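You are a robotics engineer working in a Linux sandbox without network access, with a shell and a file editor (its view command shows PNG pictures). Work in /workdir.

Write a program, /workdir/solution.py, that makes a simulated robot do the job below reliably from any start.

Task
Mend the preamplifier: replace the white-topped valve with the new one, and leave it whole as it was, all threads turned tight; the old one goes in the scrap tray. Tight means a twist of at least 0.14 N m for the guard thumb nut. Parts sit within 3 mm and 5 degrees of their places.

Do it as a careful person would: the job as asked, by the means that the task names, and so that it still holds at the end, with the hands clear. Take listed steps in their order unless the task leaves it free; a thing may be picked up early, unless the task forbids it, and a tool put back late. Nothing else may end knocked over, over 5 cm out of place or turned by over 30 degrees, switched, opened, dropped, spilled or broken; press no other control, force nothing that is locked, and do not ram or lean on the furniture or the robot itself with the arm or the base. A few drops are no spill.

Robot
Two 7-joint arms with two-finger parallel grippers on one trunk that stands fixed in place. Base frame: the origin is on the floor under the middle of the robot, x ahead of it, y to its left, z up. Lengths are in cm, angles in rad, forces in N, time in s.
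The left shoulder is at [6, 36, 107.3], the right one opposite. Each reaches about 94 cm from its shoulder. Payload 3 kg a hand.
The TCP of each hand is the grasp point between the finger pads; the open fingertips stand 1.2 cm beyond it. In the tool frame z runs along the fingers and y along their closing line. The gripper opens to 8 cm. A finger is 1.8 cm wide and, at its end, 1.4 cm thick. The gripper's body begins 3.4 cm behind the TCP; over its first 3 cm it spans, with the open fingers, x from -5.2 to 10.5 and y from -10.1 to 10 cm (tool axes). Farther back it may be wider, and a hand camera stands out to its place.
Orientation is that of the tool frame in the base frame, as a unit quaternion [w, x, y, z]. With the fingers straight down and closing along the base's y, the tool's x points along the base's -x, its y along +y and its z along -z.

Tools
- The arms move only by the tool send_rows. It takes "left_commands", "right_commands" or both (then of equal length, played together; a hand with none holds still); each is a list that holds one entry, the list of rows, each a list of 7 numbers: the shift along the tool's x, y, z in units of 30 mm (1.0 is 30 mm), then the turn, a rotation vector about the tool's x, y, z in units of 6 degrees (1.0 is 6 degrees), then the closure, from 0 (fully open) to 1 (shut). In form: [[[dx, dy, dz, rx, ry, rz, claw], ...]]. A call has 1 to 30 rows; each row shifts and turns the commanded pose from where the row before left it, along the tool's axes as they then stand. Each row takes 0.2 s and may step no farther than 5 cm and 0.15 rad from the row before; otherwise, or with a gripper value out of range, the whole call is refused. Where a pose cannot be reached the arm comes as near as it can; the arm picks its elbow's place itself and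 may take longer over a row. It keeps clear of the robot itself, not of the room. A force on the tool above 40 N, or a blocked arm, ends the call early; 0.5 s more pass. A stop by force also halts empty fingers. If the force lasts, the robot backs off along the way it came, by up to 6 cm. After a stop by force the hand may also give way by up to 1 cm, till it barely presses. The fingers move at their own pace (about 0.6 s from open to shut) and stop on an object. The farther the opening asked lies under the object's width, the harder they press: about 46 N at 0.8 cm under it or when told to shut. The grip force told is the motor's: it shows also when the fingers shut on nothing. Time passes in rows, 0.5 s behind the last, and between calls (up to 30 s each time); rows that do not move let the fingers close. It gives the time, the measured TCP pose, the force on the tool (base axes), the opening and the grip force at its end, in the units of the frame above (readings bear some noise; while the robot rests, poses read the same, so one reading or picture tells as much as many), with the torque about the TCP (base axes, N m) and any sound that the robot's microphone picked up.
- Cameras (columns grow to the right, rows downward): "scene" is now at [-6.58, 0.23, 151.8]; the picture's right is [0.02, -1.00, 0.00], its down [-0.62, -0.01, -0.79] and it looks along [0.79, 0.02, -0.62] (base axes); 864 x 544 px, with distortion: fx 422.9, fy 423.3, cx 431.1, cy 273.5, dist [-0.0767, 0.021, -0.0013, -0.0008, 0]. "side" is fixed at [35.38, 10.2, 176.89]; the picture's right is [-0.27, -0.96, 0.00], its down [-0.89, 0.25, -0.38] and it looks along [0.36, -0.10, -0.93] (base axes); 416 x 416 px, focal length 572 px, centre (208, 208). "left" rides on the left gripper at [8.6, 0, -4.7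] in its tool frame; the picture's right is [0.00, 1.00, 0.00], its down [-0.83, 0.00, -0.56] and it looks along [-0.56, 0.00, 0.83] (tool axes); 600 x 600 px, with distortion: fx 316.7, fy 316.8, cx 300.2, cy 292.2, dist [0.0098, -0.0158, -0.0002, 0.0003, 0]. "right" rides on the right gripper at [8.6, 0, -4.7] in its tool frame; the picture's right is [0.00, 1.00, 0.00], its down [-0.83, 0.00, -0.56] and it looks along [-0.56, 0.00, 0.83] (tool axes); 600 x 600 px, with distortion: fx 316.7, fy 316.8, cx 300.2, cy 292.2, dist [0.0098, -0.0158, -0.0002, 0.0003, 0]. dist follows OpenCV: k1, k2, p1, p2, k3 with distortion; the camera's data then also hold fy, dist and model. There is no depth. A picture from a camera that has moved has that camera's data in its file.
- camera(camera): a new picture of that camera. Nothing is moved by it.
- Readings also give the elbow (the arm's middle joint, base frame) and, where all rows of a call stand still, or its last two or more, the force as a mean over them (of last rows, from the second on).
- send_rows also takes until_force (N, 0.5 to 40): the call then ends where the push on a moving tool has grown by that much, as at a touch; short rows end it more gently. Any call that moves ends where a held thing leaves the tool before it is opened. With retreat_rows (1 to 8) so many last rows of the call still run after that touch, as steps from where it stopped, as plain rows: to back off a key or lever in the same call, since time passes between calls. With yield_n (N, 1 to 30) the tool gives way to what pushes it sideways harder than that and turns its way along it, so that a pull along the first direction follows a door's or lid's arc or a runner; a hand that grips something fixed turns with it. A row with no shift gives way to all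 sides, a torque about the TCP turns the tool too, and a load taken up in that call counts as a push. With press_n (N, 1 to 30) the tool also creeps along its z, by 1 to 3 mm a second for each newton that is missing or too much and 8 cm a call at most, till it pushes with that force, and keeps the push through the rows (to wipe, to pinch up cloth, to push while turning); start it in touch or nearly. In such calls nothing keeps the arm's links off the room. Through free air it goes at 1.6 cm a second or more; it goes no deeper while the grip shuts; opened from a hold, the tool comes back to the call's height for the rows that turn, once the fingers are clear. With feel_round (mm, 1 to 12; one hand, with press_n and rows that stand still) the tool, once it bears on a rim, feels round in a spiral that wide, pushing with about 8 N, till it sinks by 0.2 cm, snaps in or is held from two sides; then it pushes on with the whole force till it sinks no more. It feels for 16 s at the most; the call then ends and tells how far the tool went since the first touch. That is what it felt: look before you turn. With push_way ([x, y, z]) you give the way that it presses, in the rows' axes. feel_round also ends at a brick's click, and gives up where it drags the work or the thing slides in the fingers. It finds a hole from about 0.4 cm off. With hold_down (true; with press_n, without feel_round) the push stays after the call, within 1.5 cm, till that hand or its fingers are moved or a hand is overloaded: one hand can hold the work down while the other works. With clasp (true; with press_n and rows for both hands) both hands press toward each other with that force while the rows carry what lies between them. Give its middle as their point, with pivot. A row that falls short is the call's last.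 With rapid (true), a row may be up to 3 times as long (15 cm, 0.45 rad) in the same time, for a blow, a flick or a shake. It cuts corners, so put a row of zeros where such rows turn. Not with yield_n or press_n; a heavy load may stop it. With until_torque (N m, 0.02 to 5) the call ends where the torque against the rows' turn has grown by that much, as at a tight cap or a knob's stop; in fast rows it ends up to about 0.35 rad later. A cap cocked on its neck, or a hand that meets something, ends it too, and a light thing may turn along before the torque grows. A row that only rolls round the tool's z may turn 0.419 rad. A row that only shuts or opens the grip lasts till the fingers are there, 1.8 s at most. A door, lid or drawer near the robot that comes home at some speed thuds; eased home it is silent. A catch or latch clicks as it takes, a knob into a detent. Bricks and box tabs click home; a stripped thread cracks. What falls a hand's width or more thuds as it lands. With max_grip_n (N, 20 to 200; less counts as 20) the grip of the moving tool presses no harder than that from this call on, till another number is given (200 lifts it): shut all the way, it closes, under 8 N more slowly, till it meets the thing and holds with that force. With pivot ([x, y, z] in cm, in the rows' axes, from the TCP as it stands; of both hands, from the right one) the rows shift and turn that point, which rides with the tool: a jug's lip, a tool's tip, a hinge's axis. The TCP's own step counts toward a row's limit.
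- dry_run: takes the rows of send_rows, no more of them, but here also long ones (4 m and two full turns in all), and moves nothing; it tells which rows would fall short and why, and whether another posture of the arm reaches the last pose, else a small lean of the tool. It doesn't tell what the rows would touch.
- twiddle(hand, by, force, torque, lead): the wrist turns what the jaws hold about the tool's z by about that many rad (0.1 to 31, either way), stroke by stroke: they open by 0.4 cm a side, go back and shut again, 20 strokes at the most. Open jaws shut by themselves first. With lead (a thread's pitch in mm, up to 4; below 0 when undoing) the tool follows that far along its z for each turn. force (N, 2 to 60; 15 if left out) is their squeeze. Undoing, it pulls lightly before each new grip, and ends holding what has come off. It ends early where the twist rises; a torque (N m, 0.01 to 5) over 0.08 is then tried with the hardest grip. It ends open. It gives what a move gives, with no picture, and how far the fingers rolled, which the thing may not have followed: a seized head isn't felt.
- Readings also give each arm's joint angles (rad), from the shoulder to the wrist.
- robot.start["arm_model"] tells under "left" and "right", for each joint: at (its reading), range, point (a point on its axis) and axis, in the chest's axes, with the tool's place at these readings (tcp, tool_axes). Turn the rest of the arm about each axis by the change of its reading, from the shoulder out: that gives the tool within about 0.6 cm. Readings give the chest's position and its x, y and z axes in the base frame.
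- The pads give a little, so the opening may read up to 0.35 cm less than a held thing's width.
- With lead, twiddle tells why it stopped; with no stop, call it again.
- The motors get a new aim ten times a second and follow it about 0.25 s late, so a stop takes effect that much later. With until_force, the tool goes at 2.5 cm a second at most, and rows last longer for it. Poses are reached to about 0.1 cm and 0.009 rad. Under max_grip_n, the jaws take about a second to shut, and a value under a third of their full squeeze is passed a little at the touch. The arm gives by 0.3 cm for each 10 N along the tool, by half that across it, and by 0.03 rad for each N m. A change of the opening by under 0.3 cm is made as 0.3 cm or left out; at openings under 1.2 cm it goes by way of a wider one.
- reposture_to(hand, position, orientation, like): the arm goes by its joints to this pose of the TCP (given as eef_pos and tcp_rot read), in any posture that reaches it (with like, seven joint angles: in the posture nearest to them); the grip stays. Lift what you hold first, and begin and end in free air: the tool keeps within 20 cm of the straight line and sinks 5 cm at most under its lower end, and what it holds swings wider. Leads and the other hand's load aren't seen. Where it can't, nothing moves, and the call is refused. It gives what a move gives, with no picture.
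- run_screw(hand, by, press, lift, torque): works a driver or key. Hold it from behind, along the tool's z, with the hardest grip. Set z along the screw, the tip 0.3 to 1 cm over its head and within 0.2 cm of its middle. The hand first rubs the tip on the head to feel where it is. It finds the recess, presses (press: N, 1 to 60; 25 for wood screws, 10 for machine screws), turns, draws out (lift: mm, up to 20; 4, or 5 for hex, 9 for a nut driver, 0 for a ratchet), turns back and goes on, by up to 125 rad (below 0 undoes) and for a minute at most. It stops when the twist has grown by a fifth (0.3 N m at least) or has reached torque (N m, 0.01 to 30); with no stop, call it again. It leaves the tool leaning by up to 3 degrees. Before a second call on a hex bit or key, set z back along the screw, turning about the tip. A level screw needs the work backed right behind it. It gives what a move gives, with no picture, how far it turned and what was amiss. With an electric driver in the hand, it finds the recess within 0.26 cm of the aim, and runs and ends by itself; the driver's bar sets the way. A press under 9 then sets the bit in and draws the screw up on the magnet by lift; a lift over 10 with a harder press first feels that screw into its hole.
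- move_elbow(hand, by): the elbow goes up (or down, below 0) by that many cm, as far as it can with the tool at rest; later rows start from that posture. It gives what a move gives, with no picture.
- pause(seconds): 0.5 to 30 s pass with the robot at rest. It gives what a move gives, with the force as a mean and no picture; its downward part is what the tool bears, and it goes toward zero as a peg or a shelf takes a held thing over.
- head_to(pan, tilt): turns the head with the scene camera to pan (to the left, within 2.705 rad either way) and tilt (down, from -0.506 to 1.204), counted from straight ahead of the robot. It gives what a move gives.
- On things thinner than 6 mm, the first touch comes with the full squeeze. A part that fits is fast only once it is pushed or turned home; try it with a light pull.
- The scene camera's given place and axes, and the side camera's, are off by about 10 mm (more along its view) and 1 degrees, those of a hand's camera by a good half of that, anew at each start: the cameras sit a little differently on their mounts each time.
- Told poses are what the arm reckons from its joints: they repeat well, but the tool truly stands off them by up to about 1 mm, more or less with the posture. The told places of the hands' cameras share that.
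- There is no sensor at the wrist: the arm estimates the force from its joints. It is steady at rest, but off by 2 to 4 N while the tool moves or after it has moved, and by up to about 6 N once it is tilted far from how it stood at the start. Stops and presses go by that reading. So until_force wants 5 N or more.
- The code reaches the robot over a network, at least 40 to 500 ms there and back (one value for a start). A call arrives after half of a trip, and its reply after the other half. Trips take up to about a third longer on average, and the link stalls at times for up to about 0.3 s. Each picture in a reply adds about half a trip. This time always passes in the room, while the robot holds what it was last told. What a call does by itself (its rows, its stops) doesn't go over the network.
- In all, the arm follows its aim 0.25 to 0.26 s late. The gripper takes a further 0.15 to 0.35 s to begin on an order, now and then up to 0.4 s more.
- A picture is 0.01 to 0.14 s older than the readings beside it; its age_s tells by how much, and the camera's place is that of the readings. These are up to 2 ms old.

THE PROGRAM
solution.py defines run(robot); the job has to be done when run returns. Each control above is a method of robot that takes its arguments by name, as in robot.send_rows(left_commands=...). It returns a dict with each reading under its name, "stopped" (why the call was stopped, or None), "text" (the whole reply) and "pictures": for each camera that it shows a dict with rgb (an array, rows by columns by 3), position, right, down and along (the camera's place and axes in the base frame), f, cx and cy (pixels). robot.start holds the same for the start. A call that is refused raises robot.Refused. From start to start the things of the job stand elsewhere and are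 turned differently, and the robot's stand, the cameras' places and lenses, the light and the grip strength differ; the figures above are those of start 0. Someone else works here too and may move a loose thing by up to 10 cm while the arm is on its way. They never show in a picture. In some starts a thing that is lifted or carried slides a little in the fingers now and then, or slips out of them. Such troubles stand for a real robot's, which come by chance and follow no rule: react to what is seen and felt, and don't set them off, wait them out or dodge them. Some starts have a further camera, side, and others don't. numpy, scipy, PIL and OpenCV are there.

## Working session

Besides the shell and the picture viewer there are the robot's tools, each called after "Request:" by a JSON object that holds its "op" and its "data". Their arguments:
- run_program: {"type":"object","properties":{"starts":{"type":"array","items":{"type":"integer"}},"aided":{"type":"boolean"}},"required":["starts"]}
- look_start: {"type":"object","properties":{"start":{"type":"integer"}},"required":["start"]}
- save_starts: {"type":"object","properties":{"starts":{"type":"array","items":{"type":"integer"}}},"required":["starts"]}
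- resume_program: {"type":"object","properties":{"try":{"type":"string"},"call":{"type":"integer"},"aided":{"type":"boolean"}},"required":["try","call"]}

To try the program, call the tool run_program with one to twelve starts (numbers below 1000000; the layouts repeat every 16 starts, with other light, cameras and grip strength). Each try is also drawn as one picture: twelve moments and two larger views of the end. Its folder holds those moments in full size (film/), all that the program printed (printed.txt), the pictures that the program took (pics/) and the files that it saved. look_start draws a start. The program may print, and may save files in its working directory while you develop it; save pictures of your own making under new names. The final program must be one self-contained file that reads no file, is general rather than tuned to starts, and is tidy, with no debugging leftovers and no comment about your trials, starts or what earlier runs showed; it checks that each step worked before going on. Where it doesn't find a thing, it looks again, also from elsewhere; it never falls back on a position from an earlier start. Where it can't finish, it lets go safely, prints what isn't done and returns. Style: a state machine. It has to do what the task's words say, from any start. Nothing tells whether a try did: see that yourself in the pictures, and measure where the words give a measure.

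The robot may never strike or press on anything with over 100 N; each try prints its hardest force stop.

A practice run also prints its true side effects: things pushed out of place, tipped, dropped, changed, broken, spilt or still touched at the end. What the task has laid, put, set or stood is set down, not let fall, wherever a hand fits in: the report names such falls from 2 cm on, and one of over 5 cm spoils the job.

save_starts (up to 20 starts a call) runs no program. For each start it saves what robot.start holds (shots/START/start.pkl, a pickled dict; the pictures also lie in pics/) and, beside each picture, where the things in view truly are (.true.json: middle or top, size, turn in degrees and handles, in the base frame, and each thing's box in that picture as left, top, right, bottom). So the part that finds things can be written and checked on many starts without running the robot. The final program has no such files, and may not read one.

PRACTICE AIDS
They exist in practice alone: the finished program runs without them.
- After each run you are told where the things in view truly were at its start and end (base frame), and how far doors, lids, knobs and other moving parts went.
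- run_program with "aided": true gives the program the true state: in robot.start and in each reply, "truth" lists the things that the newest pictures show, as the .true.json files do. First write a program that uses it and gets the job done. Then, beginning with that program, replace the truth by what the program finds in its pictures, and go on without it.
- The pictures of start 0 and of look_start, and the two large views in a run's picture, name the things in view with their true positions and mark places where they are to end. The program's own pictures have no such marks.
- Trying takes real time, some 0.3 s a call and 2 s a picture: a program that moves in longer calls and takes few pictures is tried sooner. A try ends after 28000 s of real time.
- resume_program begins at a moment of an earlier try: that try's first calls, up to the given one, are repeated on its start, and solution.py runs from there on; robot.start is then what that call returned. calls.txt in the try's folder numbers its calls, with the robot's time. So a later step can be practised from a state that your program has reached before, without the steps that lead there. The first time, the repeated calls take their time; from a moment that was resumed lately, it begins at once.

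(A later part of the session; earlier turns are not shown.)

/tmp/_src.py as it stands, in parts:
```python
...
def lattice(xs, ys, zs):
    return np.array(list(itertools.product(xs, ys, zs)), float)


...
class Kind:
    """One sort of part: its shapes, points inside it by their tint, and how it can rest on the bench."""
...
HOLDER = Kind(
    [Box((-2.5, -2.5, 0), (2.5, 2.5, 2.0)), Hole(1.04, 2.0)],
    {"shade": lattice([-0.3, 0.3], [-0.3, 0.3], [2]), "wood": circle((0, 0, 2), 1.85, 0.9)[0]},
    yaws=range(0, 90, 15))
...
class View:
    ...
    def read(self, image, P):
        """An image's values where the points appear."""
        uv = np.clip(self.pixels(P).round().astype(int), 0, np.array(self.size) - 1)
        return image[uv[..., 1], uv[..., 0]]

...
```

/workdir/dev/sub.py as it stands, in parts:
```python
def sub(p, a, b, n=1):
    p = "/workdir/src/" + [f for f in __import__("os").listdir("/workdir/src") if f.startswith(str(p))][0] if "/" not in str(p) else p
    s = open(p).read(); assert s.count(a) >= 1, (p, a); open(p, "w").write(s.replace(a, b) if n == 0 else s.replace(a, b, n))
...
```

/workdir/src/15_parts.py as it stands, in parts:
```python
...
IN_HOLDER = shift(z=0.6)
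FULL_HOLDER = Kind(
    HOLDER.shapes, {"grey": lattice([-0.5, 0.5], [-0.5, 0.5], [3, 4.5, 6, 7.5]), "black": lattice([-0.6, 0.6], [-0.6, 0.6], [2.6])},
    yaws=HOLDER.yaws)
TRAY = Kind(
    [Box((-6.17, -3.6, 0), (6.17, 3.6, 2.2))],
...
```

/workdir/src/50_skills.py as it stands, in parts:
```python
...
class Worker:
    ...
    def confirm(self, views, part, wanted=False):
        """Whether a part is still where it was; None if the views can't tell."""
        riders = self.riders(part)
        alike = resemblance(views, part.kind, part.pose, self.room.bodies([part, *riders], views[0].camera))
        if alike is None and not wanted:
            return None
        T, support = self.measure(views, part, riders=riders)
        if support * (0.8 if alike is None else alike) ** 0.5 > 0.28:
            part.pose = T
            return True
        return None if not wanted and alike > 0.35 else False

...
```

```bash
cd /workdir; cat src/60_job.py
```

```text
# ---------------------------------------------------------------- the job


def crosswise(z, pitch, roll=0.0, yaw=0.0, aside=0.0, short=0.2, cost=0.0, slack=0.8):
    """A grip from above across a lying valve, z along it. The hand leans to the pins by `pitch`, and with no `yaw` its
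    camera is on the dome's side."""
    T = frame((0, 0, z), EZ, -EY, EX) @ turn(EX, roll) @ turn(EY, pitch) @ turn(EZ, yaw) @ shift(y=aside, z=-short)
    return Grip(T, 3.0 if z < 4.3 else 2.75, cost, slack)


NUT_GRIPS = from_above(1.45, 2.05)
PLATE_GRIPS = from_above(1.35, 4.36, (90, 270))
SHIELD_GRIPS = from_above(8.0, 3.85) + from_above(6.5, 3.85, cost=0.1)
VALVE_GRIPS = from_above(6.1, 2.75, range(0, 360, 10))
VALVE_BY_TOP = from_above(6.1, 2.75, [180])[0]
VALVE_BY_BASE = Grip(frame((-0.5, 0, 2.4), -EZ, EY, EX), 3.08, 1.0)
VALVE_CROSSWISE = [crosswise(z, pitch, yaw=yaw, cost=cost + 0.1 * abs(z - 5.9) + 0.3 * (slack < 1), slack=slack)
                   for z in (5.3, 5.9, 6.7) for slack in (1.8, 0.8)
                   for pitch, yaw, cost in ((-12, 0, 0.0), (0, 0, 0.1), (-46, 180, 0.4))]

ON_STUD = Socket(0.6, 0.08)
OVER_STUDS = Socket(2.1, 0.08, ((0, -STUD_Y, 0), (0, STUD_Y, 0)))
OVER_VALVE = Socket(8.4, 0.1)
INTO_SOCKET = Socket(1.4, 0.09, ((-0.4, 0, 0), (0.4, 0, 0)))
INTO_HOLDER = Socket(1.4, 0.11)
THREAD, PITCH_MM, TIGHT = 0.5, 0.8, 0.22


class State(Enum):
    SURVEY = "find the parts"
    STAND_VALVE = "stand the new valve in the holder"
    UNDO_NUTS = "undo the thumb nuts"
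    LIFT_PLATE = "take off the guard plate"
    LIFT_SHIELD = "take off the shield"
    SCRAP_VALVE = "put the old valve in the scrap tray"
    FIT_VALVE = "fit the new valve"
    FIT_SHIELD = "put the shield back"
    FIT_PLATE = "put the guard plate back"
    TIGHTEN_NUTS = "tighten the thumb nuts"
    INSPECT = "check the work"
    DONE = "done"


class Job(Worker):
    """The state machine. Each state's method does what is still missing of its step and names the next state."""

    def __init__(self, robot):
        self.amp, self.tray, self.holder = Part("preamplifier", AMP), Part("scrap tray", TRAY), Part("holder", HOLDER)
        self.new, self.old = Part("new valve", VALVE), Part("old valve", VALVE, self.amp, shift(z=4.6))
        self.shield = Part("shield", SHIELD, self.amp, shift(z=CHASSIS_TOP))
        self.plate = Part("guard plate", PLATE, self.amp, shift(z=13.42))
        self.nuts = [Part(f"{name} nut", NUT, self.amp, shift(0, y, 14.4)) for name, y in (("left", STUD_Y), ("right", -STUD_Y))]
        self.tight, self.refused = set(), robot.Refused
        super().__init__(robot, [self.amp, self.tray, self.holder, self.new, self.old, self.shield, self.plate, *self.nuts])

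    def run(self, state=State.SURVEY):
        failures, trouble = Counter(), None
        while state is not State.DONE:
            try:
                if trouble:
                    self.recover(state, trouble)
                state, trouble = getattr(self, state.name.lower())(), None
            except (Trouble, self.refused) as error:
                print(f"Trying to {state.value}: {error}")
                trouble = error
                failures[state] += 1
                if failures[state] > 7:
                    return self.give_up(state)
        for arm in self.arms:
            self.go_home(arm)
        print("The preamplifier is mended.")

    def recover(self, state, trouble):
        """Gets the hands free and finds out where things are now."""
        for arm in self.arms:
            with suppress(Moved):
                self.check_hold(arm)
            if not self.room.load(arm) and arm.claw == 1:
                arm.jaws(arm.gap + 1.8)
        self.back_out()
        if state is not State.SURVEY and (not isinstance(trouble, Moved) or any(part.lost for part in self.room.parts)):
            self.take_stock(self.amp.pose[:3, 3])

    def give_up(self, state):
        """Sets down whatever is held, clears the hands and tells what is left to do."""
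        with suppress(Trouble, self.refused):
            self.back_out()
        for arm in self.arms:
            for _ in range(3):
                with suppress(Trouble, self.refused):
                    if self.room.load(arm):
                        self.set_aside(self.room.load(arm))
                    self.go_home(arm)
        steps = list(State)
        print("Not done:", "; ".join(step.value for step in steps[steps.index(state):-1]))

    # ------------------------------------------------------------ finding the parts

    def pair(self, arm, T):
        views = []
        for y in (-2.5, 2.5):
            self.travel(arm, T @ shift(y=y))
            views.append(arm.picture())
        return views

    def find_amp(self):
        """Finds the bench and the preamplifier on it, roughly. Gives the arm that saw it and its pictures."""
        for arm, y in zip(self.arms * 2, (18, -12, 42, -40)):
            pair = self.pair(arm, pose((50, y, 120)) @ turn(EY, -15) @ DOWN)
            with suppress(Trouble):
                self.room.chart([pair], pair)
                if self.seek(pair, self.amp):
                    return arm, pair
        raise Trouble("the preamplifier is not in sight")

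    def calibrate(self, arm, views):
        """Learns from views all round the preamplifier how the camera sits on the hand, and where that truly is."""
        target = carry(self.amp.pose, (1, 0, 9))
        for yaw, tilt, roll in ((0, 25, 0), (70, 0, 0), (0, 0, -20), (-70, 0, 0), (-130, 0, 0)):
            views = views + [self.gaze(arm, target, yaw * arm.side, 23, tilt, roll * arm.side)]
        views, bodies = [view for view in views if view], [part.body for part in (self.amp, *self.riders(self.amp))]
        for _ in range(3):
            arm.camera.fix = np.eye(4)
            move, support = fit(views, bodies, self.amp.pose, (0.6, 0.6, 0.6, 0, 0, 1.5), camera=arm.camera)
            if support > 0.48:
                self.amp.pose = move @ self.amp.pose
                return views
            bodies = [(shapes, move @ T) for shapes, T in bodies]
            self.amp.pose = move @ self.amp.pose
        arm.camera.fix = np.eye(4)
        raise Trouble(f"the {arm.name} camera's views of the preamplifier do not agree")

    def survey(self):
        for part in self.room.parts:
            part.lost = part.parent is None
        first, pair = self.find_amp()
        pairs, views, heights = [pair], [], []
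        for arm in (first, self.other(first)):
            pairs.append(self.pair(arm, pose(self.amp.pose[:3, 3] + (-9, 27 * arm.side, 29)) @ turn(EY, -10) @ DOWN))
            views += self.calibrate(arm, [view for pair in pairs for view in pair if view.camera is arm.camera])
            heights.append(self.amp.pose[2, 3])
        self.amp.local[2, 3] = np.mean(heights)
        self.room.chart(pairs, views, np.mean(heights))
        self.take_stock(self.amp.pose[:3, 3], [pair[0] for pair in pairs[1:]] + views[5:9:2])
        self.room.chart(pairs, views, np.mean(heights))
        return State.STAND_VALVE

    # ------------------------------------------------------------ the valves

    def set_aside(self, part):
        self.park(part, [(self.tray.middle, 15), (self.holder.middle, 9)])

    def hand_over(self, valve, grip):
        """Passes a valve from one hand to the other: one holds its top and the other its base."""
        giver, taker = valve.parent, self.other(valve.parent)
        upper = taker if grip is VALVE_BY_TOP else giver
        valve.pose = giver.pose @ inv(self.grips[valve].pose) if grip is VALVE_BY_TOP else valve.pose
        if grip is VALVE_BY_BASE:
            valve.local = valve.local @ turn(EZ, heading(inv(valve.local)[:3, 0]))
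        places = lattice(np.arange(-16, 5, 4), np.arange(-28, 13, 4), (12, 18, 24)) + self.amp.pose[:3, 3]
        meetings = np.concatenate([pose(places) @ turn(EY, -lean) @ turn(EX, -tilt * upper.side) @ turn(EZ, 90 * upper.side)
                                   for lean in (0, 25) for tilt in (35, 50)])
        inset = self.room.inset(meetings[:, :3, 3])
        rating = np.clip(inset, -2, 3) / 4 - (meetings[:, 2, 3] - self.room.height) / 25
        rating[gaps([(VALVE.shapes, np.eye(4))], meetings, self.room.obstacles(giver, self.arms))[0] < 3] = -np.inf
        for arm, T, gap in ((giver, inv(valve.local) @ shift(z=-6), grip.opening), (giver, inv(valve.local), giver.gap),
                            (taker, grip.pose @ shift(z=-7), grip.opening), (taker, grip.pose, grip.opening)):
            usable = rating > -np.inf
            if usable.any():
                rating[usable] += self.room.ease(arm, meetings[usable] @ T, gap, 0, [valve, *self.arms]) / 2
        if rating.max() == -np.inf:
            raise Trouble("the hands can't meet")
        self.travel(giver, meetings[rating.argmax()] @ inv(valve.local))
        taker.jaws(grip.opening)
        self.travel(taker, valve.pose @ grip.pose @ shift(z=-7), alone=False)
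        self.check_hold(giver, self.look(giver))
        taker.settle(valve.pose @ grip.pose @ shift(z=-7))
        self.way_out = taker, taker.pose
        taker.creep(valve.pose @ grip.pose)
        opening = self.grips[valve].opening
        self.close_on(taker, valve, grip)
        giver.jaws(opening)
        self.way_out = giver, giver.pose @ shift(z=-6)
        self.back_out()
        self.check_hold(taker, self.look(taker))

    def into_holder(self, goals):
        self.holder.kind = HOLDER
        goal = self.best_goal(self.new, goals, 4)
        if goal is None:
            self.set_aside(self.new)
            raise Moved("the holder can't be reached with that grip")
        goal = self.feel_in(self.new, self.holder, inv(self.holder.pose) @ goal, INTO_HOLDER)
        self.let_go(self.new, self.holder, goal, 5)
        self.holder.kind = FULL_HOLDER

    def any_grips(self, arm, valve):
        """Searches for the crosswise grips that keep farthest from what lies round a valve."""
        dice, grips = np.random.default_rng(0), []
        low, high = np.array([(1.6, -45, -20, -7, -0.2, 0.1), (6.9, 55, 20, 7, 0.2, 0.85)])
        for flip in (0, 180):
            tried = dice.uniform(low, high, (700, 6))
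            for scatter in (0.1, 0.04, 0.02, 0.0):
                costs = np.abs(tried - (4.5, 0, 0, 0, 0, 0.2)) @ (0.02, 0.003, 0.01, 0.03, 0.6, 0.6)
                found = [crosswise(*(row + (0, 0, 0, flip, 0, 0)), cost) for row, cost in zip(tried, costs)]
                hands = valve.pose @ np.array([grip.pose for grip in found])
                hand, fingers = np.minimum(*[self.room.clearance(arm, raised(hands, up), 3.7, spare=[valve, *self.arms]) for up in (0, 3)])
                merit = np.minimum(np.minimum(hand - 0.4, fingers), 0.4) + 0.05 * np.minimum(hand, 2.5) - 0.1 * costs
                best = np.argsort(-merit + (arm.reach(hands, 3)[0] < 0.15))[:15]
                tried = np.clip(np.repeat(tried[best], 15, 0) + dice.normal(0, scatter, (225, 6)) * (high - low), low, high)
            grips += [found[k] for k in best]
        return grips

    def lay_handier(self, valve, ways):
        """Picks up an awkwardly lying valve anyhow and lays it down to suit one of the ways (an arm and its grips)."""
        arms = sorted(self.arms, key=lambda arm: np.linalg.norm(arm.shoulder - valve.middle))
        if not any(self.take(valve, self.any_grips(arm, valve), arms=[arm], lifts=(3, 0)) for arm in arms):
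            raise Trouble(f"no grip suits the {valve.name}")
        self.park(valve, [(self.holder.middle, 9)], lambda goals: -np.abs(goals[:, 1, 2]) / 2 + np.max(
            [self.rate(arm, valve, goals, [grip], 4)[0] - grip.cost for arm, grips in ways for grip in grips], 0))

    def stand_valve(self):
        valve, seats = self.new, all_round(self.holder.pose @ IN_HOLDER)
        if valve.parent in (self.holder, self.amp):
            return State.UNDO_NUTS
        placer = self.nearest_arm(self.holder.middle)
        fitting = self.rate(placer, valve, seats, VALVE_CROSSWISE, 4).max(1) > -np.inf
        ways = [(placer, list(itertools.compress(VALVE_CROSSWISE, fitting))), (self.other(placer), [VALVE_BY_BASE])]
        if valve.parent and not any(self.grips[valve] is grip for grip in (*VALVE_CROSSWISE, VALVE_BY_BASE, VALVE_BY_TOP)):
            self.lay_handier(valve, ways)
        if not any(self.take(valve, grips, seats if arm is placer else (), [arm]) for arm, grips in ways):
            self.lay_handier(valve, ways)
            raise Moved("the new valve lay awkwardly and was laid down anew")
        if self.grips[valve] is VALVE_BY_BASE:
            self.hand_over(valve, VALVE_BY_TOP)
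        self.into_holder(all_round(self.holder.pose @ IN_HOLDER))
        return State.UNDO_NUTS

    def scrap_valve(self):
        valve, taker = self.old, self.nearest_arm(self.tray.middle)
        if valve.parent is self.tray:
            return State.FIT_VALVE
        if not (self.take(valve, VALVE_GRIPS, arms=[self.other(taker)], lifts=(5, 0)) if valve.parent
                else self.take(valve, [VALVE_BY_BASE])):
            raise Trouble("no grip suits the old valve")
        if self.grips[valve] is not VALVE_BY_BASE:
            self.hand_over(valve, VALVE_BY_BASE)
        arm, goals, costs = valve.parent, [], []
        for yaw, z, roll, dip in itertools.product((0, 180), (3.0, 3.3, 3.6), (0, -12, 12), (12, 4)):
            goals.append(self.tray.pose @ shift(z=z) @ turn(EZ, yaw) @ turn(EY, 90 + dip) @ turn(EZ, roll) @ shift(z=-4.1))
            costs.append(2 * z - dip / 30)
        goal = self.best_goal(valve, goals, 4, np.array(costs))
        if goal is None:
            raise Trouble("the tray can't be reached")
        local = inv(self.tray.pose) @ goal
        self.travel(arm, raised(goal @ inv(valve.local), 5))
        self.review(arm, self.tray)
        arm.settle(raised(self.tray.pose @ local @ inv(valve.local), 5))
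        self.way_out = arm, arm.pose
        arm.creep(self.tray.pose @ local @ inv(valve.local))
        self.let_go(valve, self.tray, None, 8)
        self.room.parts.remove(valve)
        return State.FIT_VALVE

    def find_stripe(self, arm):
        """Looks round the valve in the holder, and turns its model so that the stripe is on its -x side."""
        valve, yaws, found = self.new, [0, 75 * arm.side, -75 * arm.side, -135 * arm.side, 130 * arm.side], False
        while yaws:
            if self.gaze(arm, carry(valve.pose, (0, 0, 3)), yaws.pop(0), 17) is None:
                continue
            view = self.review(arm, self.holder)
            T, support = self.measure([view], valve, 0.1)
            if support > 0.25:
                valve.pose = T
            angle, square = stripe(view, valve.pose, self.room.bodies([valve], arm.camera))
            if angle is not None:
                valve.pose = valve.pose @ turn(EZ, angle - 180)
                if square > 0.85 or found:
                    return True
                found, yaws = True, [heading(valve.pose[:3, 0])]
        return found

    def fit_valve(self):
        valve, seat = self.new, self.old.seat
        if valve.parent is self.amp:
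            return State.FIT_SHIELD
        if valve.parent in self.arms:
            self.into_holder(all_round(self.holder.pose @ IN_HOLDER))
        if valve.parent is not self.holder:
            return State.STAND_VALVE
        found = self.find_stripe(self.nearest_arm(valve.middle))
        arm = found and self.take(valve, VALVE_GRIPS, [self.amp.pose @ seat])
        if not arm:
            goals = [valve.pose @ turn(EZ, yaw) for yaw in (-135, -90, 90, 135, 180)]
            if not self.take(valve, VALVE_GRIPS, goals):
                raise Trouble("no grip suits the valve in the holder")
            self.into_holder(goals)
            raise Moved("the valve had to be turned in the holder")
        self.holder.kind = HOLDER
        goal = self.feel_in(valve, self.amp, seat, INTO_SOCKET)
        for force in (27, 30):
            arm.play([arm.pose] * 8, press_n=force)
            if "snap" in arm.readings["text"]:
                break
        else:
            raise Trouble("the valve does not snap home")
        self.let_go(valve, self.amp, goal, 5)
        return State.FIT_SHIELD

    # ------------------------------------------------------------ the guard

    def undo_nuts(self):
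        for nut in self.nuts:
            if nut.parent is self.amp:
                choice = self.choose(nut, NUT_GRIPS, joint_room=1.5)
                if choice is None:
                    raise Trouble(f"the {nut.name} can't be reached")
                arm, grip = choice
                self.reach_for(arm, nut, grip)
                for _ in range(8):
                    reply = arm.twiddle(by=-12.5, force=20, torque=0.5, lead=-PITCH_MM)
                    if "come off" in reply["text"]:
                        break
                else:
                    raise Trouble(f"the {nut.name} does not come off")
                nut.pose = arm.pose @ inv(grip.pose)
                self.close_on(arm, nut, grip)
                self.lift(arm, 3)
            if nut.parent:
                self.set_aside(nut)
        return State.LIFT_PLATE

    def take_off(self, part, grips, lift):
        if part.parent:
            if not self.take(part, grips, lifts=(lift, 0)):
                raise Trouble(f"the {part.name} can't be reached")
            self.set_aside(part)

    def lift_plate(self):
        self.take_off(self.plate, PLATE_GRIPS, 4)
        return State.LIFT_SHIELD

    def lift_shield(self):
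        self.take_off(self.shield, SHIELD_GRIPS, 10)
        return State.SCRAP_VALVE

    def put_back(self, part, grips, seats, socket, joint_room=0.45):
        """Fetches a part and lowers it onto the first of the lists of seats that can be reached. It stays in the hand."""
        for locals_ in seats:
            goals = [self.amp.pose @ local for local in locals_]
            goal = self.best_goal(part, goals, socket.depth + 2, 0.0, joint_room) if self.take(part, grips, goals, lifts=(4, socket.depth + 2)) else None
            if goal is not None:
                return self.feel_in(part, self.amp, inv(self.amp.pose) @ goal, socket)
        raise Trouble(f"no grip suits the {part.name}")

    def fit_shield(self):
        shield = self.shield
        if shield.parent is not self.amp:
            goal = self.put_back(shield, SHIELD_GRIPS, ([shield.seat], all_round(shield.seat, 45)), OVER_VALVE)
            self.let_go(shield, self.amp, goal, 4.5)
        return State.FIT_PLATE

    def fit_plate(self):
        plate = self.plate
        if plate.parent is not self.amp:
            goal = self.put_back(plate, PLATE_GRIPS, ([plate.seat], all_round(plate.seat, 180)), OVER_STUDS)
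            self.let_go(plate, self.amp, goal, 4)
        return State.TIGHTEN_NUTS

    def tighten_nuts(self):
        for nut in self.nuts[::-1]:
            if nut in self.tight:
                continue
            if nut.parent is self.amp:
                choice = self.choose(nut, NUT_GRIPS, joint_room=1.5)
                if choice is None:
                    raise Trouble(f"the {nut.name} can't be reached")
                arm = choice[0]
                self.reach_for(arm, nut, choice[1])
            else:
                self.put_back(nut, NUT_GRIPS, [all_round(raised(nut.seat, THREAD), 30)], ON_STUD, 1.5)
                arm = nut.parent
                nut.attach(self.amp, self.amp.pose @ nut.seat)
            for _ in range(6):
                reply = arm.twiddle(by=12.5, force=20, torque=TIGHT, lead=PITCH_MM)
                if "torque asked" in reply["text"]:
                    break
            else:
                raise Trouble(f"the {nut.name} does not come tight")
            self.tight.add(nut)
            self.back_out()
        return State.INSPECT

    def inspect(self):
        return State.DONE


def run(robot):
    Job(robot).run()
```

```bash
cd /workdir; cat dev/hooks.py dev/off.py dev/plan.py dev/sub.py dev/lg.sh dev/build.sh dev/mk.py; ls runs
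```

```text
# ======== dev hooks: logging against the truth, state dumps for resuming
import os, pickle, time, traceback, glob, json
np.set_printoptions(suppress=True, precision=2, linewidth=200)
_log = open("log.txt", "w", buffering=1)
_J, _N, _CPU = [None], [0], [time.process_time()]
TRUE = {"guard plate": ("guard plate", .49), "shield": ("valve shield", 4.33), "left nut": ("guard thumb nut", .75), "right nut": ("guard thumb nut", .75),
        "new valve": ("valve", 4.1), "old valve": ("white-topped valve", 4.1), "holder": ("valve holder", 1.), "scrap tray": ("scrap tray", 1.2)}
def log(*a):
    t = _J[0].arms[0].readings["time_s"] if _J[0] else 0
    print(f"[{_N[0]} {t:.0f}s]", *a, file=_log)
def terr(part, T=None, frame_=None):
    if part.name not in TRUE: return ""
    name, z = TRUE[part.name]; T = part.pose if T is None else T; c = carry(T, (0, 0, z))
    ts = [t for t in _J[0].arms[0].readings.get("truth", []) if t["name"] == name and "centre" in t]
    if not ts: return ""
    t = min(ts, key=lambda t: np.linalg.norm(t["centre"] - c)); e = c - t["centre"]
    return f"ERR {e if frame_ is None else e @ frame_[:3, :3]} yaw {heading(T[:3, 0]):.1f}/{t['yaw']} tilt {between(T[:3, 2], EZ):.1f}/{t['tilt']}"
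def wrap_(cls, name, after=None, before=None):
    f = getattr(cls, name)
    def g(self, *a, **k):
        if before: before(self, *a, **k)
        r = f(self, *a, **k)
        if after: after(self, r, *a, **k)
        return r
    setattr(cls, name, g)
def _call(self, r, tool, **k):
    _N[0] += 1
    extra = [l[:200] for l in r["text"].split("\n") if l.strip() and not l.startswith(("stops so far", "left_", "right_", "chest", "head", "time_s", "truth", "left joints", "right joints"))]
    if tool == "camera": extra = []
    extra = [e.split("; the commanded")[0].replace("the force on the tool changed by as much as was asked", "TOUCH").replace(f" ({self.name} hand)", "") for e in extra]
    if any(w in e for e in extra for w in ("leant", "blocked", "heard", "left the tool")): log("  NOTE", *extra)
    opts = {a: b for a, b in k.items() if not a.endswith("commands") and a not in ("hand", "camera", "position", "orientation", "like")}
    rows = k.get(self.name + "_commands", [[]])[0]
    cpu = time.process_time() - _CPU[0]; _CPU[0] += cpu
    log(f"    {self.name[0]} {tool} {len(rows) or ''} {opts or ''} p={self.pose[:3, 3]} yaw={heading(-self.pose[:3, 0]):.1f} lean={between(self.pose[:3, 2], -EZ):.1f} F={self.reading('ft_force')} gap={self.gap} q={self.reading('joint angles')} cpu={cpu:.1f}", *extra)
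wrap_(Arm, "call", _call)
def _pre(s, poses, **o): s._pred = s.trace(poses, s.reading("joint angles"))[0] if len(poses) > 7 and not o else None
def _post(s, r, poses, **o):
    if s._pred is not None and not r:
        q = s.reading("joint angles"); e = s.chain.forward(np.array([q, s._pred]))[1][:, 3, 1]
        if np.abs(q - s._pred).max() > 0.25 or abs(e[0] - e[1]) > 2 or s.side * e[0] > s.elbow_room + 1: log(f"  PRED {s.name} dq={q - s._pred} elbow {e} room {s.elbow_room:.0f}")
wrap_(Arm, "play", _post, _pre)
wrap_(Worker, "measure", lambda s, r, views, part, *a, **k: log(f"  measure {part.name} sup={r[1]:.2f} d={r[0][:3, 3] - part.pose[:3, 3]} at {r[0][:3, 3]} {heading(r[0][:3, 0]):.2f}", terr(part, r[0])))
wrap_(Worker, "confirm", lambda s, r, views, part, *a, **k: r is False and log(f"  NOT CONFIRMED {part.name}"))
wrap_(Worker, "seek", lambda s, r, views, part, *a, **k: log(f"  seek {part.name} {r}", *((part.pose[:3, 3], terr(part)) if r else ())))
wrap_(Worker, "hold_fit", before=lambda s, arm, part, move, sup: log(f"  hold {part.name} sup={sup:.2f} move={(inv(arm.pose) @ move @ arm.pose)[:3, 3]} {np.degrees(rotvec(inv(arm.pose) @ move @ arm.pose))[1]:.1f} belief", terr(part, None, arm.pose), "fit", terr(part, move @ part.pose, arm.pose)))
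wrap_(Worker, "probe", before=lambda s, part, goal, h: log(f"  probe {part.name} off={(part.pose[:3, 3] - goal[:3, 3])} yaw={heading((inv(goal) @ part.pose)[:3, 0]):.2f}"))
wrap_(Worker, "choose", lambda s, r, part, *a, **k: log(f"  choose {part.name}", r and (r[0].name, r[1].pose[:3, 3], r[1].pose[:3, 2])))
wrap_(Worker, "let_go", before=lambda s, part, parent, T, lift: log(f"  let go {part.name} {part.pose[:3, 3]}", None if T is None else T[:3, 3]))
wrap_(Job, "calibrate", lambda s, r, arm, views: log(f"  calibrated {arm.name} n={len(r)} amp {s.amp.pose[:3, 3]} {heading(s.amp.pose[:3, 0]):.2f} fix {arm.camera.fix[:3, 3]}", terr(s.shield)))
wrap_(Job, "find_stripe", lambda s, r, arm: log(f"  stripe {r}", terr(s.new)))
wrap_(Job, "recover", before=lambda s, state, trouble: log(f"TROUBLE {state.name}: {trouble}"))
KINDS = {k: v for k, v in globals().items() if isinstance(v, Kind)}
GRIPS_ = lambda: {f"{k}": v for k, v in globals().items() if isinstance(v, Grip)}
def dump(s, state, **more):
    ref = lambda p: None if p is None else p.name
    parts = [s.amp, s.tray, s.holder, s.new, s.old, s.shield, s.plate, *s.nuts]
    d = dict(state=state, parts={p.name: (ref(p.parent), p.local, p.lost, [k for k, v in KINDS.items() if v is p.kind][0], p in s.room.parts, p in s.tight) for p in parts},
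             room=(s.room.height, s.room.corners, s.room.wood, s.room.clutter), cams=[(a.camera.fix, a.camera.wood, a.claw) for a in s.arms], model=s.arms[0].readings["arm_model"],
             grips={p.name: tuple(g) for p, g in s.grips.items()}, call=_N[0])
    if more: d.update(more); d["room"] = (*d["room"][:2], d["room"][2].astype(np.float32), d["room"][3].astype(np.float32))
    pickle.dump(d, open(f"{'view' if more else 'state'}_{_N[0]:04d}.pkl", "wb"))
def _pic(arm, v):
    p = dict(arm.readings["pictures"][arm.name]); p["rgb"] = cv2.imencode(".png", np.ascontiguousarray(p["rgb"]))[1]
    dump(_J[0], "", pic=p, arm=arm.name, readings={k: v for k, v in arm.readings.items() if k != "pictures"})
wrap_(Arm, "picture", _pic)
for st in list(State)[:-1]:
    wrap_(Job, st.name.lower(), before=lambda s, st=st: (log(f"STATE {st.name}"), dump(s, st.name)))
def restore(robot, d):
    j = Job(robot); parts = {p.name: p for p in j.room.parts}; things = {**parts, **{a.name: a for a in j.arms}, None: None}
    for n, (parent, local, lost, kind, there, tight) in d["parts"].items():
        p = parts[n]; p.parent, p.local, p.lost, p.kind = things[parent], local, lost, KINDS[kind]
        if not there: j.room.parts.remove(p)
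        if tight: j.tight.add(p)
    j.room.height, j.room.corners, j.room.wood, j.room.clutter = d["room"]
    for arm in j.arms: arm.elbow_room = max(abs(arm.shoulder[1]) + 9, (arm.side * j.room.corners[:, 1]).max() - 7)
    for a, c in zip(j.arms, d["cams"]): a.camera.fix, a.camera.wood, a.claw = c
    j.grips = {parts[n]: next((v for v in GRIPS_().values() if np.allclose(v.pose, g[0])), Grip(*g)) for n, g in d["grips"].items()}
    return j
def run(robot):
    try:
        if "arm_model" not in robot.start or robot.start["time_s"] > 1:
            d = pickle.load(open(open("/workdir/dev/resume.txt").read().strip(), "rb"))
            robot.start["arm_model"] = d["model"]; _N[0] = d["call"]
            _J[0] = restore(robot, d); _J[0].run(State[d["state"]])
        else:
            _J[0] = Job(robot); _J[0].run()
    except Exception:
        traceback.print_exc(file=_log); raise
"""offline harness: exec sources + hooks' restore with a fake robot"""
import glob, pickle, os, sys
_src = "".join(open(f).read() for f in sorted(glob.glob("/workdir/src/*.py")))
exec(compile(_src, "/tmp/_src.py", "exec")); open("/tmp/_src.py", "w").write(_src)
np.set_printoptions(suppress=True, precision=2, linewidth=200)
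KINDS = {k: v for k, v in globals().items() if isinstance(v, Kind)}
GRIPS_ = lambda: {f"{k}": v for k, v in globals().items() if isinstance(v, Grip)}
_h = open("/workdir/dev/hooks.py").read()
exec(_h[_h.index("def restore("):_h.index("def run(robot)")])
class Fake:
    class Refused(Exception): pass
    def __init__(s, n): s.start = pickle.load(open(f"/workdir/shots/{n % 16}/start.pkl", "rb"))
def load(path, n=None):
    n = int(path.split("start")[1].split("/")[0]) if n is None else n
    j = restore(Fake(n), pickle.load(open(path, "rb")))
    for a in j.arms: put(a, a.home, a.home_joints)
    return j
def put(a, T, q):
    x, y, z, w = Rotation.from_matrix(T[:3, :3]).as_quat()
    a.readings.update({f"{a.name}_eef_pos": T[:3, 3], f"{a.name}_tcp_rot": [w, x, y, z], f"{a.name}_joint angles": q})
def why(j, arm, poses, gap, lift, spare=()):
    poses = np.array(poses)
    d = np.linalg.norm(poses[:, :3, 3] - 21 * poses[:, :3, 2] - arm.shoulder, axis=1)
    hand, fingers = j.room.clearance(arm, poses, gap, spare=spare)
    up = j.room.clearance(arm, raised(poses, lift), gap, spare=spare)[0]
    room, fore = arm.reach(poses, lift)
    print(np.column_stack([d, hand, fingers, up, room, j.room.forearm_room(arm, fore)]))
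def top(j, out="/tmp/top.png", extra=()):
    im = np.full((900, 1500, 3), 255, np.uint8); f = lambda P: np.stack([750 - P[:, 1] * 10, 900 - (P[:, 0] - 35) * 10], 1).astype(int)
    for u, v in f(j.room.wood): cv2.circle(im, (u, v), 2, (200, 220, 235), -1)
    cv2.rectangle(im, *f(j.room.corners).tolist(), (0, 0, 0))
    for (u, v), z in sorted(zip(f(j.room.clutter).tolist(), j.room.clutter[:, 2]), key=lambda t: -t[1]): cv2.circle(im, (u, v), 2, (int(min(255, (z - 80) * 8)), 0, int(max(0, 255 - (z - 80) * 8))), -1)
    for p in j.room.known():
        for u, v in f(carry(p.pose, p.kind.skin)): cv2.circle(im, (u, v), 1, (0, 150, 0), -1)
    for P in extra:
        for u, v in f(P): cv2.circle(im, (u, v), 1, (255, 160, 0), -1)
    cv2.imwrite(out, im)
def at(run, call):
    """job and view at a picture of a run"""
    path = glob.glob(f"/workdir/runs/{run}*/view_{call:04d}.pkl")[0]; d = pickle.load(open(path, "rb")); j = load(path)
    j.arms[0].readings.update(d["readings"]); arm = j.arms[d["arm"] == "right"]
    v = View({**d["pic"], "rgb": cv2.imdecode(d["pic"]["rgb"], 1)}, arm.camera, arm.pose, arm.gap)
    if j.room.corners is not None: v.sort_colours(j.room.wood, j.room.bodies(eye=arm.camera))
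    return j, arm, v
def calls(run): return sorted(int(f[-8:-4]) for f in glob.glob(f"/workdir/runs/{run}*/view_*.pkl"))
exec(open("/workdir/dev/ds.py").read())
"""kinematic rehearsal of the whole job: plan.py LAYOUTS [seed] [v]"""
exec(open("/workdir/dev/off.py").read())
import time, io, contextlib, traceback
J = [None]; NOTE = []; V = "v" in sys.argv; T_ = [0.0]; RNG = [np.random.default_rng(0)]
def play(self, poses, **o):
    j = J[0]; poses = list(poses)
    keep, self.elbow_room = self.elbow_room, self.elbow_room + 3
    q, room, fore, halts = self.trace(poses, self.reading("joint angles"))
    self.elbow_room = keep
    if halts: NOTE.append('ELBOWOUT')
    if room.min() < 0.02: NOTE.append(f"JOINT {self.name} {room.min():.2f} {q} at {poses[-1][:3, 3]}")
    load = j.room.load(self)
    c = j.room.clearance(self, np.array(poses), self.gap)[0].min()
    if c < 0.25: NOTE.append(f"CLOSE {self.name} {c:.2f} at {poses[-1][:3, 3]}")
    put(self, poses[-1], q); T_[0] += 0.2 * len(poses) + 0.7
    self.readings["text"] = "snap"
    if V: print("   ", self.name, len(poses), poses[-1][:3, 3], f"yaw {heading(-poses[-1][:3, 0]):.0f} lean {between(poses[-1][:3, 2], -EZ):.0f} room {room.min():.2f} clear {c:.1f}")
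Arm.play = play
def call(self, tool, **k):
    if tool == "reposture_to": put(self, self.home, self.home_joints); NOTE.append("repost")
    if tool == "move_elbow": put(self, self.pose, self.chain.elbow_up(self.reading("joint angles")[None])[0]); NOTE.append("elb")
    return {"text": "come off torque asked", "stopped": None}
Arm.call = call
def jaws(self, gap):
    self.claw = float(np.clip(1 - gap / 8, 0, 1)); self.readings[f"{self.name}_finger_gap"] = gap or W[0]
Arm.jaws = jaws; W = [2.0]
_c = Worker.close_on
def close_on(self, arm, part, grip): W[0] = grip.width; _c(self, arm, part, grip)
Worker.close_on = close_on
def feel(self, goal, cm=0.2):
    load = J[0].room.load(self)
    if cm <= 0.2 and load: goal = raised(goal, 0.55)
    self.play(path(self.pose, goal, cm=cm)[0]); return False
Arm.feel = feel
class Blind:
    tints = {"wood": None}
    def shows(s, P, b=()): return np.zeros(len(P), bool)
Worker.look = lambda s, arm: Blind()
Worker.review = lambda s, arm, wanted=None: Blind()
Worker.check_hold = lambda s, arm, view=None: None
Worker.take_stock = lambda s, *a: None
Worker.measure = lambda s, views, part, *a, **k: (part.pose, 0.7)
def find_stripe(s, arm):
    for yaw in (0, 75, -75, -135, 130):
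        if s.gaze(arm, carry(s.new.pose, (0, 0, 3)), yaw, 17) is None: NOTE.append(f"nogaze{yaw}")
    if not getattr(s, "rolled", 0): s.new.pose = s.new.pose @ turn(EZ, RNG[0].uniform(0, 360)); s.rolled = 1
    return True
Job.find_stripe = find_stripe
if hasattr(Job, "inspect"): Job.inspect = lambda s: State.DONE
_lg = Worker.let_go
def let_go(s, part, parent, T, lift):
    NOTE.append(f"{part.parent.name[0]}:{part.name.split()[0]}" + (f"@{(part.middle - s.amp.pose[:3, 3])[:2].round().astype(int).tolist()}".replace(" ", "") if parent is None else ""))
    _lg(s, part, parent, T, lift)
Worker.let_go = let_go
def jostle(j, part, rng):
    for _ in range(200):
        a, r = rng.uniform(0, 6.28), rng.uniform(3, 10); T = shift(r * np.cos(a), r * np.sin(a)) @ part.pose; P = carry(T, part.kind.skin)
        if j.room.inset(P).min() > 1 and KDTree(j.room.obstacles(j.arms[0], [part, *j.arms])).query(P)[0].min() > 1.5 and min(np.linalg.norm((T[:3, 3] - a.shoulder)[:2]) for a in j.arms) < 80:
            part.pose = T; return
if __name__ == "__main__":
  seed = int(sys.argv[2]) if len(sys.argv) > 2 and sys.argv[2].isdigit() else 0
  for n in eval(sys.argv[1]):
    J[0] = j = load(f"/workdir/dev/st/{n}.pkl", n); NOTE.clear(); T_[0] = 0; t = time.process_time(); RNG[0] = rng = np.random.default_rng(seed * 100 + n)
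    if seed:
        for p in (j.new, j.holder, j.tray): jostle(j, p, rng)
    out = io.StringIO()
    with contextlib.redirect_stdout(sys.stdout if V else out):
        try: j.run(State.STAND_VALVE)
        except Exception: traceback.print_exc(file=sys.stdout)
    lines = Counter(l for l in out.getvalue().split("\n") if l and "mended" not in l)
    print(n, f"cpu {time.process_time() - t:.0f} t {T_[0]:.0f}", " ".join(NOTE)[:420], "".join(f"\n      {c}x {l[:150]}" for l, c in lines.items()), flush=True)
def sub(p, a, b, n=1):
    p = "/workdir/src/" + [f for f in __import__("os").listdir("/workdir/src") if f.startswith(str(p))][0] if "/" not in str(p) else p
    s = open(p).read(); assert s.count(a) >= 1, (p, a); open(p, "w").write(s.replace(a, b) if n == 0 else s.replace(a, b, n))
def span(p, a, b, new):
    p = "/workdir/src/" + [f for f in __import__("os").listdir("/workdir/src") if f.startswith(str(p))][0] if "/" not in str(p) else p
    s = open(p).read(); i = s.index(a); k = s.index(b, i) if b else len(s); open(p, "w").write(s[:i] + new + s[k:])
#!/bin/bash
# lg.sh RUN [from_call] [to_call] [v]: compact log
f=$(ls -d /workdir/runs/$1*)/log.txt
awk -v a=${2:-0} -v b=${3:-99999} '{n=$1; gsub(/\[/,"",n); if ($1 !~ /^\[/ || (n+0>=a && n+0<=b)) print}' $f | if [ "$4" = v ]; then grep -v " camera  " | sed -E 's/ q=\[[^]]*\]//; s/ cpu=0\.[0-9]//; s/send_rows/rows/; s/  +/ /g'; elif [ "$4" = q ]; then cat; else grep -v "^\[[0-9]* [0-9]*s\]     [lr] " | sed -E 's/  +/ /g'; fi | cut -c1-${W:-210}
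#!/bin/bash
# build.sh [dev]: concatenates src into solution.py; with "dev" appends the logging hooks
cd /workdir; cat src/*.py > solution.py
if [ "$1" = dev ]; then cat dev/hooks.py >> solution.py; fi
python -m py_compile solution.py
exec(open("/workdir/dev/off.py").read()); exec(open("/workdir/dev/ds.py").read())
cal=pickle.load(open('/tmp/cal.pkl','rb')); TH=pickle.load(open('/tmp/things.pkl','rb'))
os.makedirs("/workdir/dev/st", exist_ok=True)
for n in range(16, 32):
    V, seen, cams = survey(n)
    for h in cams: cams[h].fix = cal[n][0][h]
    j = Job(Fake(n))
    for p, T in ((j.amp, cal[n][1]['l']), (j.new, TH[n][0] @ LYING), (j.holder, TH[n][1]), (j.tray, TH[n][2])): p.attach(None, T)
    j.room.chart([V['first'], V['left'], V['right']], [v for vs in V.values() for v in vs], 80.0)
    ref = lambda p: None if p is None else p.name
    d = dict(state="STAND_VALVE", parts={p.name: (ref(p.parent), p.local, p.lost, [k for k, v in KINDS.items() if v is p.kind][0], True, False) for p in j.room.parts},
             room=(j.room.height, j.room.corners, j.room.wood, j.room.clutter), cams=[(np.eye(4), None, 0.0)] * 2, grips={})
    pickle.dump(d, open(f"/workdir/dev/st/{n % 16}.pkl", "wb"))
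    top(j, f"/tmp/top{n % 16}.png")
    print(n % 16, (j.room.corners - j.amp.pose[:2, 3]).ravel().round(1), end=' ')
ims = [cv2.resize(cv2.imread(f"/tmp/top{k}.png")[100:780, 50:1350], None, fx=.36, fy=.36, interpolation=cv2.INTER_AREA) for k in range(16)]
cv2.imwrite("/tmp/top.png", np.vstack([np.hstack(ims[r * 4:r * 4 + 4]) for r in range(4)]))
002_start0
003_start5
004_start5
005_start5
006_start5
007_start5
008_start5
009_start5
010_start5
011_start5
012_start5
013_start5
014_start5
015_start5
016_start22
016_start31
017_start16
017_start17
017_start18
017_start19
017_start20
017_start21
017_start23
018_start24
018_start25
018_start26
018_start27
018_start28
018_start29
018_start30
019_start5
020_start5
021_start5
022_start3
023_start3
```

```bash
cd /workdir; cat > /tmp/e.py <<'E'
exec(open("dev/sub.py").read())
sub(15, '''FULL_HOLDER = Kind(
    HOLDER.shapes, {"grey": lattice([-0.5, 0.5], [-0.5, 0.5], [3, 4.5, 6, 7.5]), "black": lattice([-0.6, 0.6], [-0.6, 0.6], [2.6])},
    yaws=HOLDER.yaws)''', '''FULL_HOLDER = Kind(
    HOLDER.shapes,
    {"grey": lattice([-0.5, 0.5], [-0.5, 0.5], [4.5, 6, 7.5])},
    yaws=HOLDER.yaws)''')
sub(50, '''        if support * (0.8 if alike is None else alike) ** 0.5 > 0.28:''', '''        if support * max(0.8 if alike is None else alike, 0.25) ** 0.5 > 0.28:''')
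E
python /tmp/e.py; dev/build.sh dev; ls runs/023_start3/*.pkl; dev/lg.sh 023 0 70 | head -50; cat runs/023_start3/calls.txt | sed -n 50,60p | cut -c1-150
```

```text
runs/023_start3/state_0034.pkl
runs/023_start3/state_0054.pkl
[34 53s] STATE STAND_VALVE
[34 53s] choose new valve ('left', array([-0.2 , 0. , 5.94]), array([ 0.98, 0. , -0.21]))
[38 63s] measure new valve sup=0.46 d=[0.13 0.01 0. ] at [78.23 42.94 81.72] 32.70 ERR [0.28 0.03 0.05] yaw 32.7/-75.0 tilt 92.4/93
[41 67s] measure new valve sup=0.42 d=[-0.08 0.07 0. ] at [78.15 43. 81.72] 33.21 ERR [0.22 0.06 0.05] yaw 33.2/-75.0 tilt 92.4/93
[46 73s] hold new valve sup=0.77 move=[ 0.15 0. -0.18] -1.6 belief ERR [-0.17 0.06 0.03] yaw 32.6/-73.0 tilt 92.4/92 fit ERR [-0.04 0.06 -0.19] yaw 32.9/-73.0 tilt 94.0/92
[48 79s] hold new valve sup=0.53 move=[-0.11 -0. -0.14] -1.5 belief ERR [-0.15 -0.08 -0.02] yaw -52.8/119.0 tilt 0.1/0 fit ERR [-0.27 -0.08 -0.21] yaw -52.8/119.0 tilt 1.6/0
[48 79s] measure preamplifier sup=0.62 d=[-0.21 0.13 0. ] at [76.01 15.14 80. ] -0.06 
[48 79s] measure holder sup=0.92 d=[-0.21 0.03 0. ] at [83.9 28.82 80. ] 7.61 ERR [-0.1 0.12 -0. ] yaw 7.6/-83.0 tilt 0.0/0
[48 79s] measure holder sup=0.92 d=[-0. -0. 0.] at [83.9 28.82 80. ] 7.63 ERR [-0.1 0.12 -0. ] yaw 7.6/-83.0 tilt 0.0/0
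[52 86s] probe new valve off=[ 0.02 -0.09 -0.14] yaw=-0.02
[52 86s] let go new valve [83.91 28.73 80.46] [83.9 28.82 80.6 ]
[54 89s] STATE UNDO_NUTS
[54 89s] choose left nut ('left', array([0. , 0. , 1.45]), array([ 0., 0., -1.]))
[58 104s] measure preamplifier sup=0.55 d=[ 0.13 -0.1 0. ] at [76.14 15.04 80. ] 0.15 
[58 104s] measure holder sup=0.63 d=[ 0.1 -0.11 0. ] at [84. 28.71 80. ] 6.25 ERR [ 0.1 0.01 -0. ] yaw 6.2/-83.0 tilt 0.0/0
[58 104s] NOT CONFIRMED holder
[58 104s] seek holder False
[58 104s] TROUBLE UNDO_NUTS: not where it was: the holder
[64 122s] measure preamplifier sup=0.61 d=[ 0.25 -0.2 0. ] at [76.39 14.83 80. ] -0.13 
[64 122s] seek holder False
[64 122s] seek holder False
[69 131s] measure preamplifier sup=0.58 d=[-0.16 0.2 0. ] at [76.24 15.03 80. ] 0.10 
[69 131s] measure scrap tray sup=0.74 d=[ 0.08 -0.05 0. ] at [ 80.38 -20.01 80. ] 118.29 ERR [ 0.18 -0.01 -0. ] yaw 118.3/-61.0 tilt 0.0/0
[69 131s] seek holder False
[69 131s] seek holder False
50 81.9 s send_rows
51 82.9 s send_rows
52 86.1 s send_rows
53 87.3 s send_rows
54 89.2 s send_rows
55 90.5 s send_rows
56 100.1 s send_rows
57 104.2 s send_rows
58 104.3 s camera
59 110.4 s send_rows
60 110.7 s camera
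```

```bash
cd /workdir; echo /workdir/runs/023_start3/state_0054.pkl > dev/resume.txt
```

```text
(no output)
```

Request:
{"op": "resume_program", "data": {"try": "023_start3", "call": 54, "aided": true}}

```text
start 3: the program ran to its end; ended at 699 s after 115 calls; force stops 0; side effects: none; picture: runs/024_start3/film.png
truly, at the start (base frame, cm): guard plate middle [76.1, 15.0, 93.9], turned -90.0 degrees; valve middle [74.5, 40.7, 81.5], turned -75.0 degrees; valve shield middle [76.1, 15.0, 88.8], turned -90.0 degrees; guard thumb nut middle [76.1, 20.6, 95.1], turned -90.0 degrees; guard thumb nut middle [76.1, 9.4, 95.1], turned -90.0 degrees; white-topped valve middle [76.1, 15.0, 88.7], turned -90.0 degrees; scrap tray top [80.2, -20.0, 80.4], turned -61.0 degrees; scrap tray middle [80.2, -20.0, 81.2], turned -61.0 degrees; pencil middle [97.3, -13.4, 88.9], turned -29.0 degrees
truly, at the end (base frame, cm): guard plate middle [76.0, 15.0, 93.9], turned -90.0 degrees; valve middle [83.9, 28.7, 84.7], turned 119.0 degrees; valve shield middle [76.1, 15.0, 88.8], turned -90.0 degrees; guard thumb nut middle [76.4, 38.1, 80.7], turned 167.0 degrees; guard thumb nut middle [76.4, 44.0, 80.7], turned 80.0 degrees; white-topped valve middle [76.1, 15.0, 88.7], turned -90.0 degrees; scrap tray top [80.2, -20.0, 80.4], turned -61.0 degrees
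truly, parts that move: left sideboard door turns from 0 (shut) to 108 (open) degrees: 0 at the start, 0 to 0 on the way, 0 at the end; top sideboard drawer slides from 0 (shut) to 308 (open) mm: 0 at the start, 0 to 0 on the way, 0 at the end
Trying to take off the guard plate: not where it was: the preamplifier
Trying to take off the guard plate: not where it was: the preamplifier
Trying to take off the guard plate: not where it was: the preamplifier
Trying to take off the guard plate: not where it was: the preamplifier
Trying to take off the guard plate: not where it was: the preamplifier
Trying to take off the guard plate: not where it was: the preamplifier
Trying to take off the guard plate: not where it was: the preamplifier
Trying to take off the guard plate: not where it was: the preamplifier
Not done: take off the guard plate; take off the shield; put the old valve in the scrap tray; fit the new valve; put the shield back; put the guard plate back; tighten the thumb nuts; check the work
```

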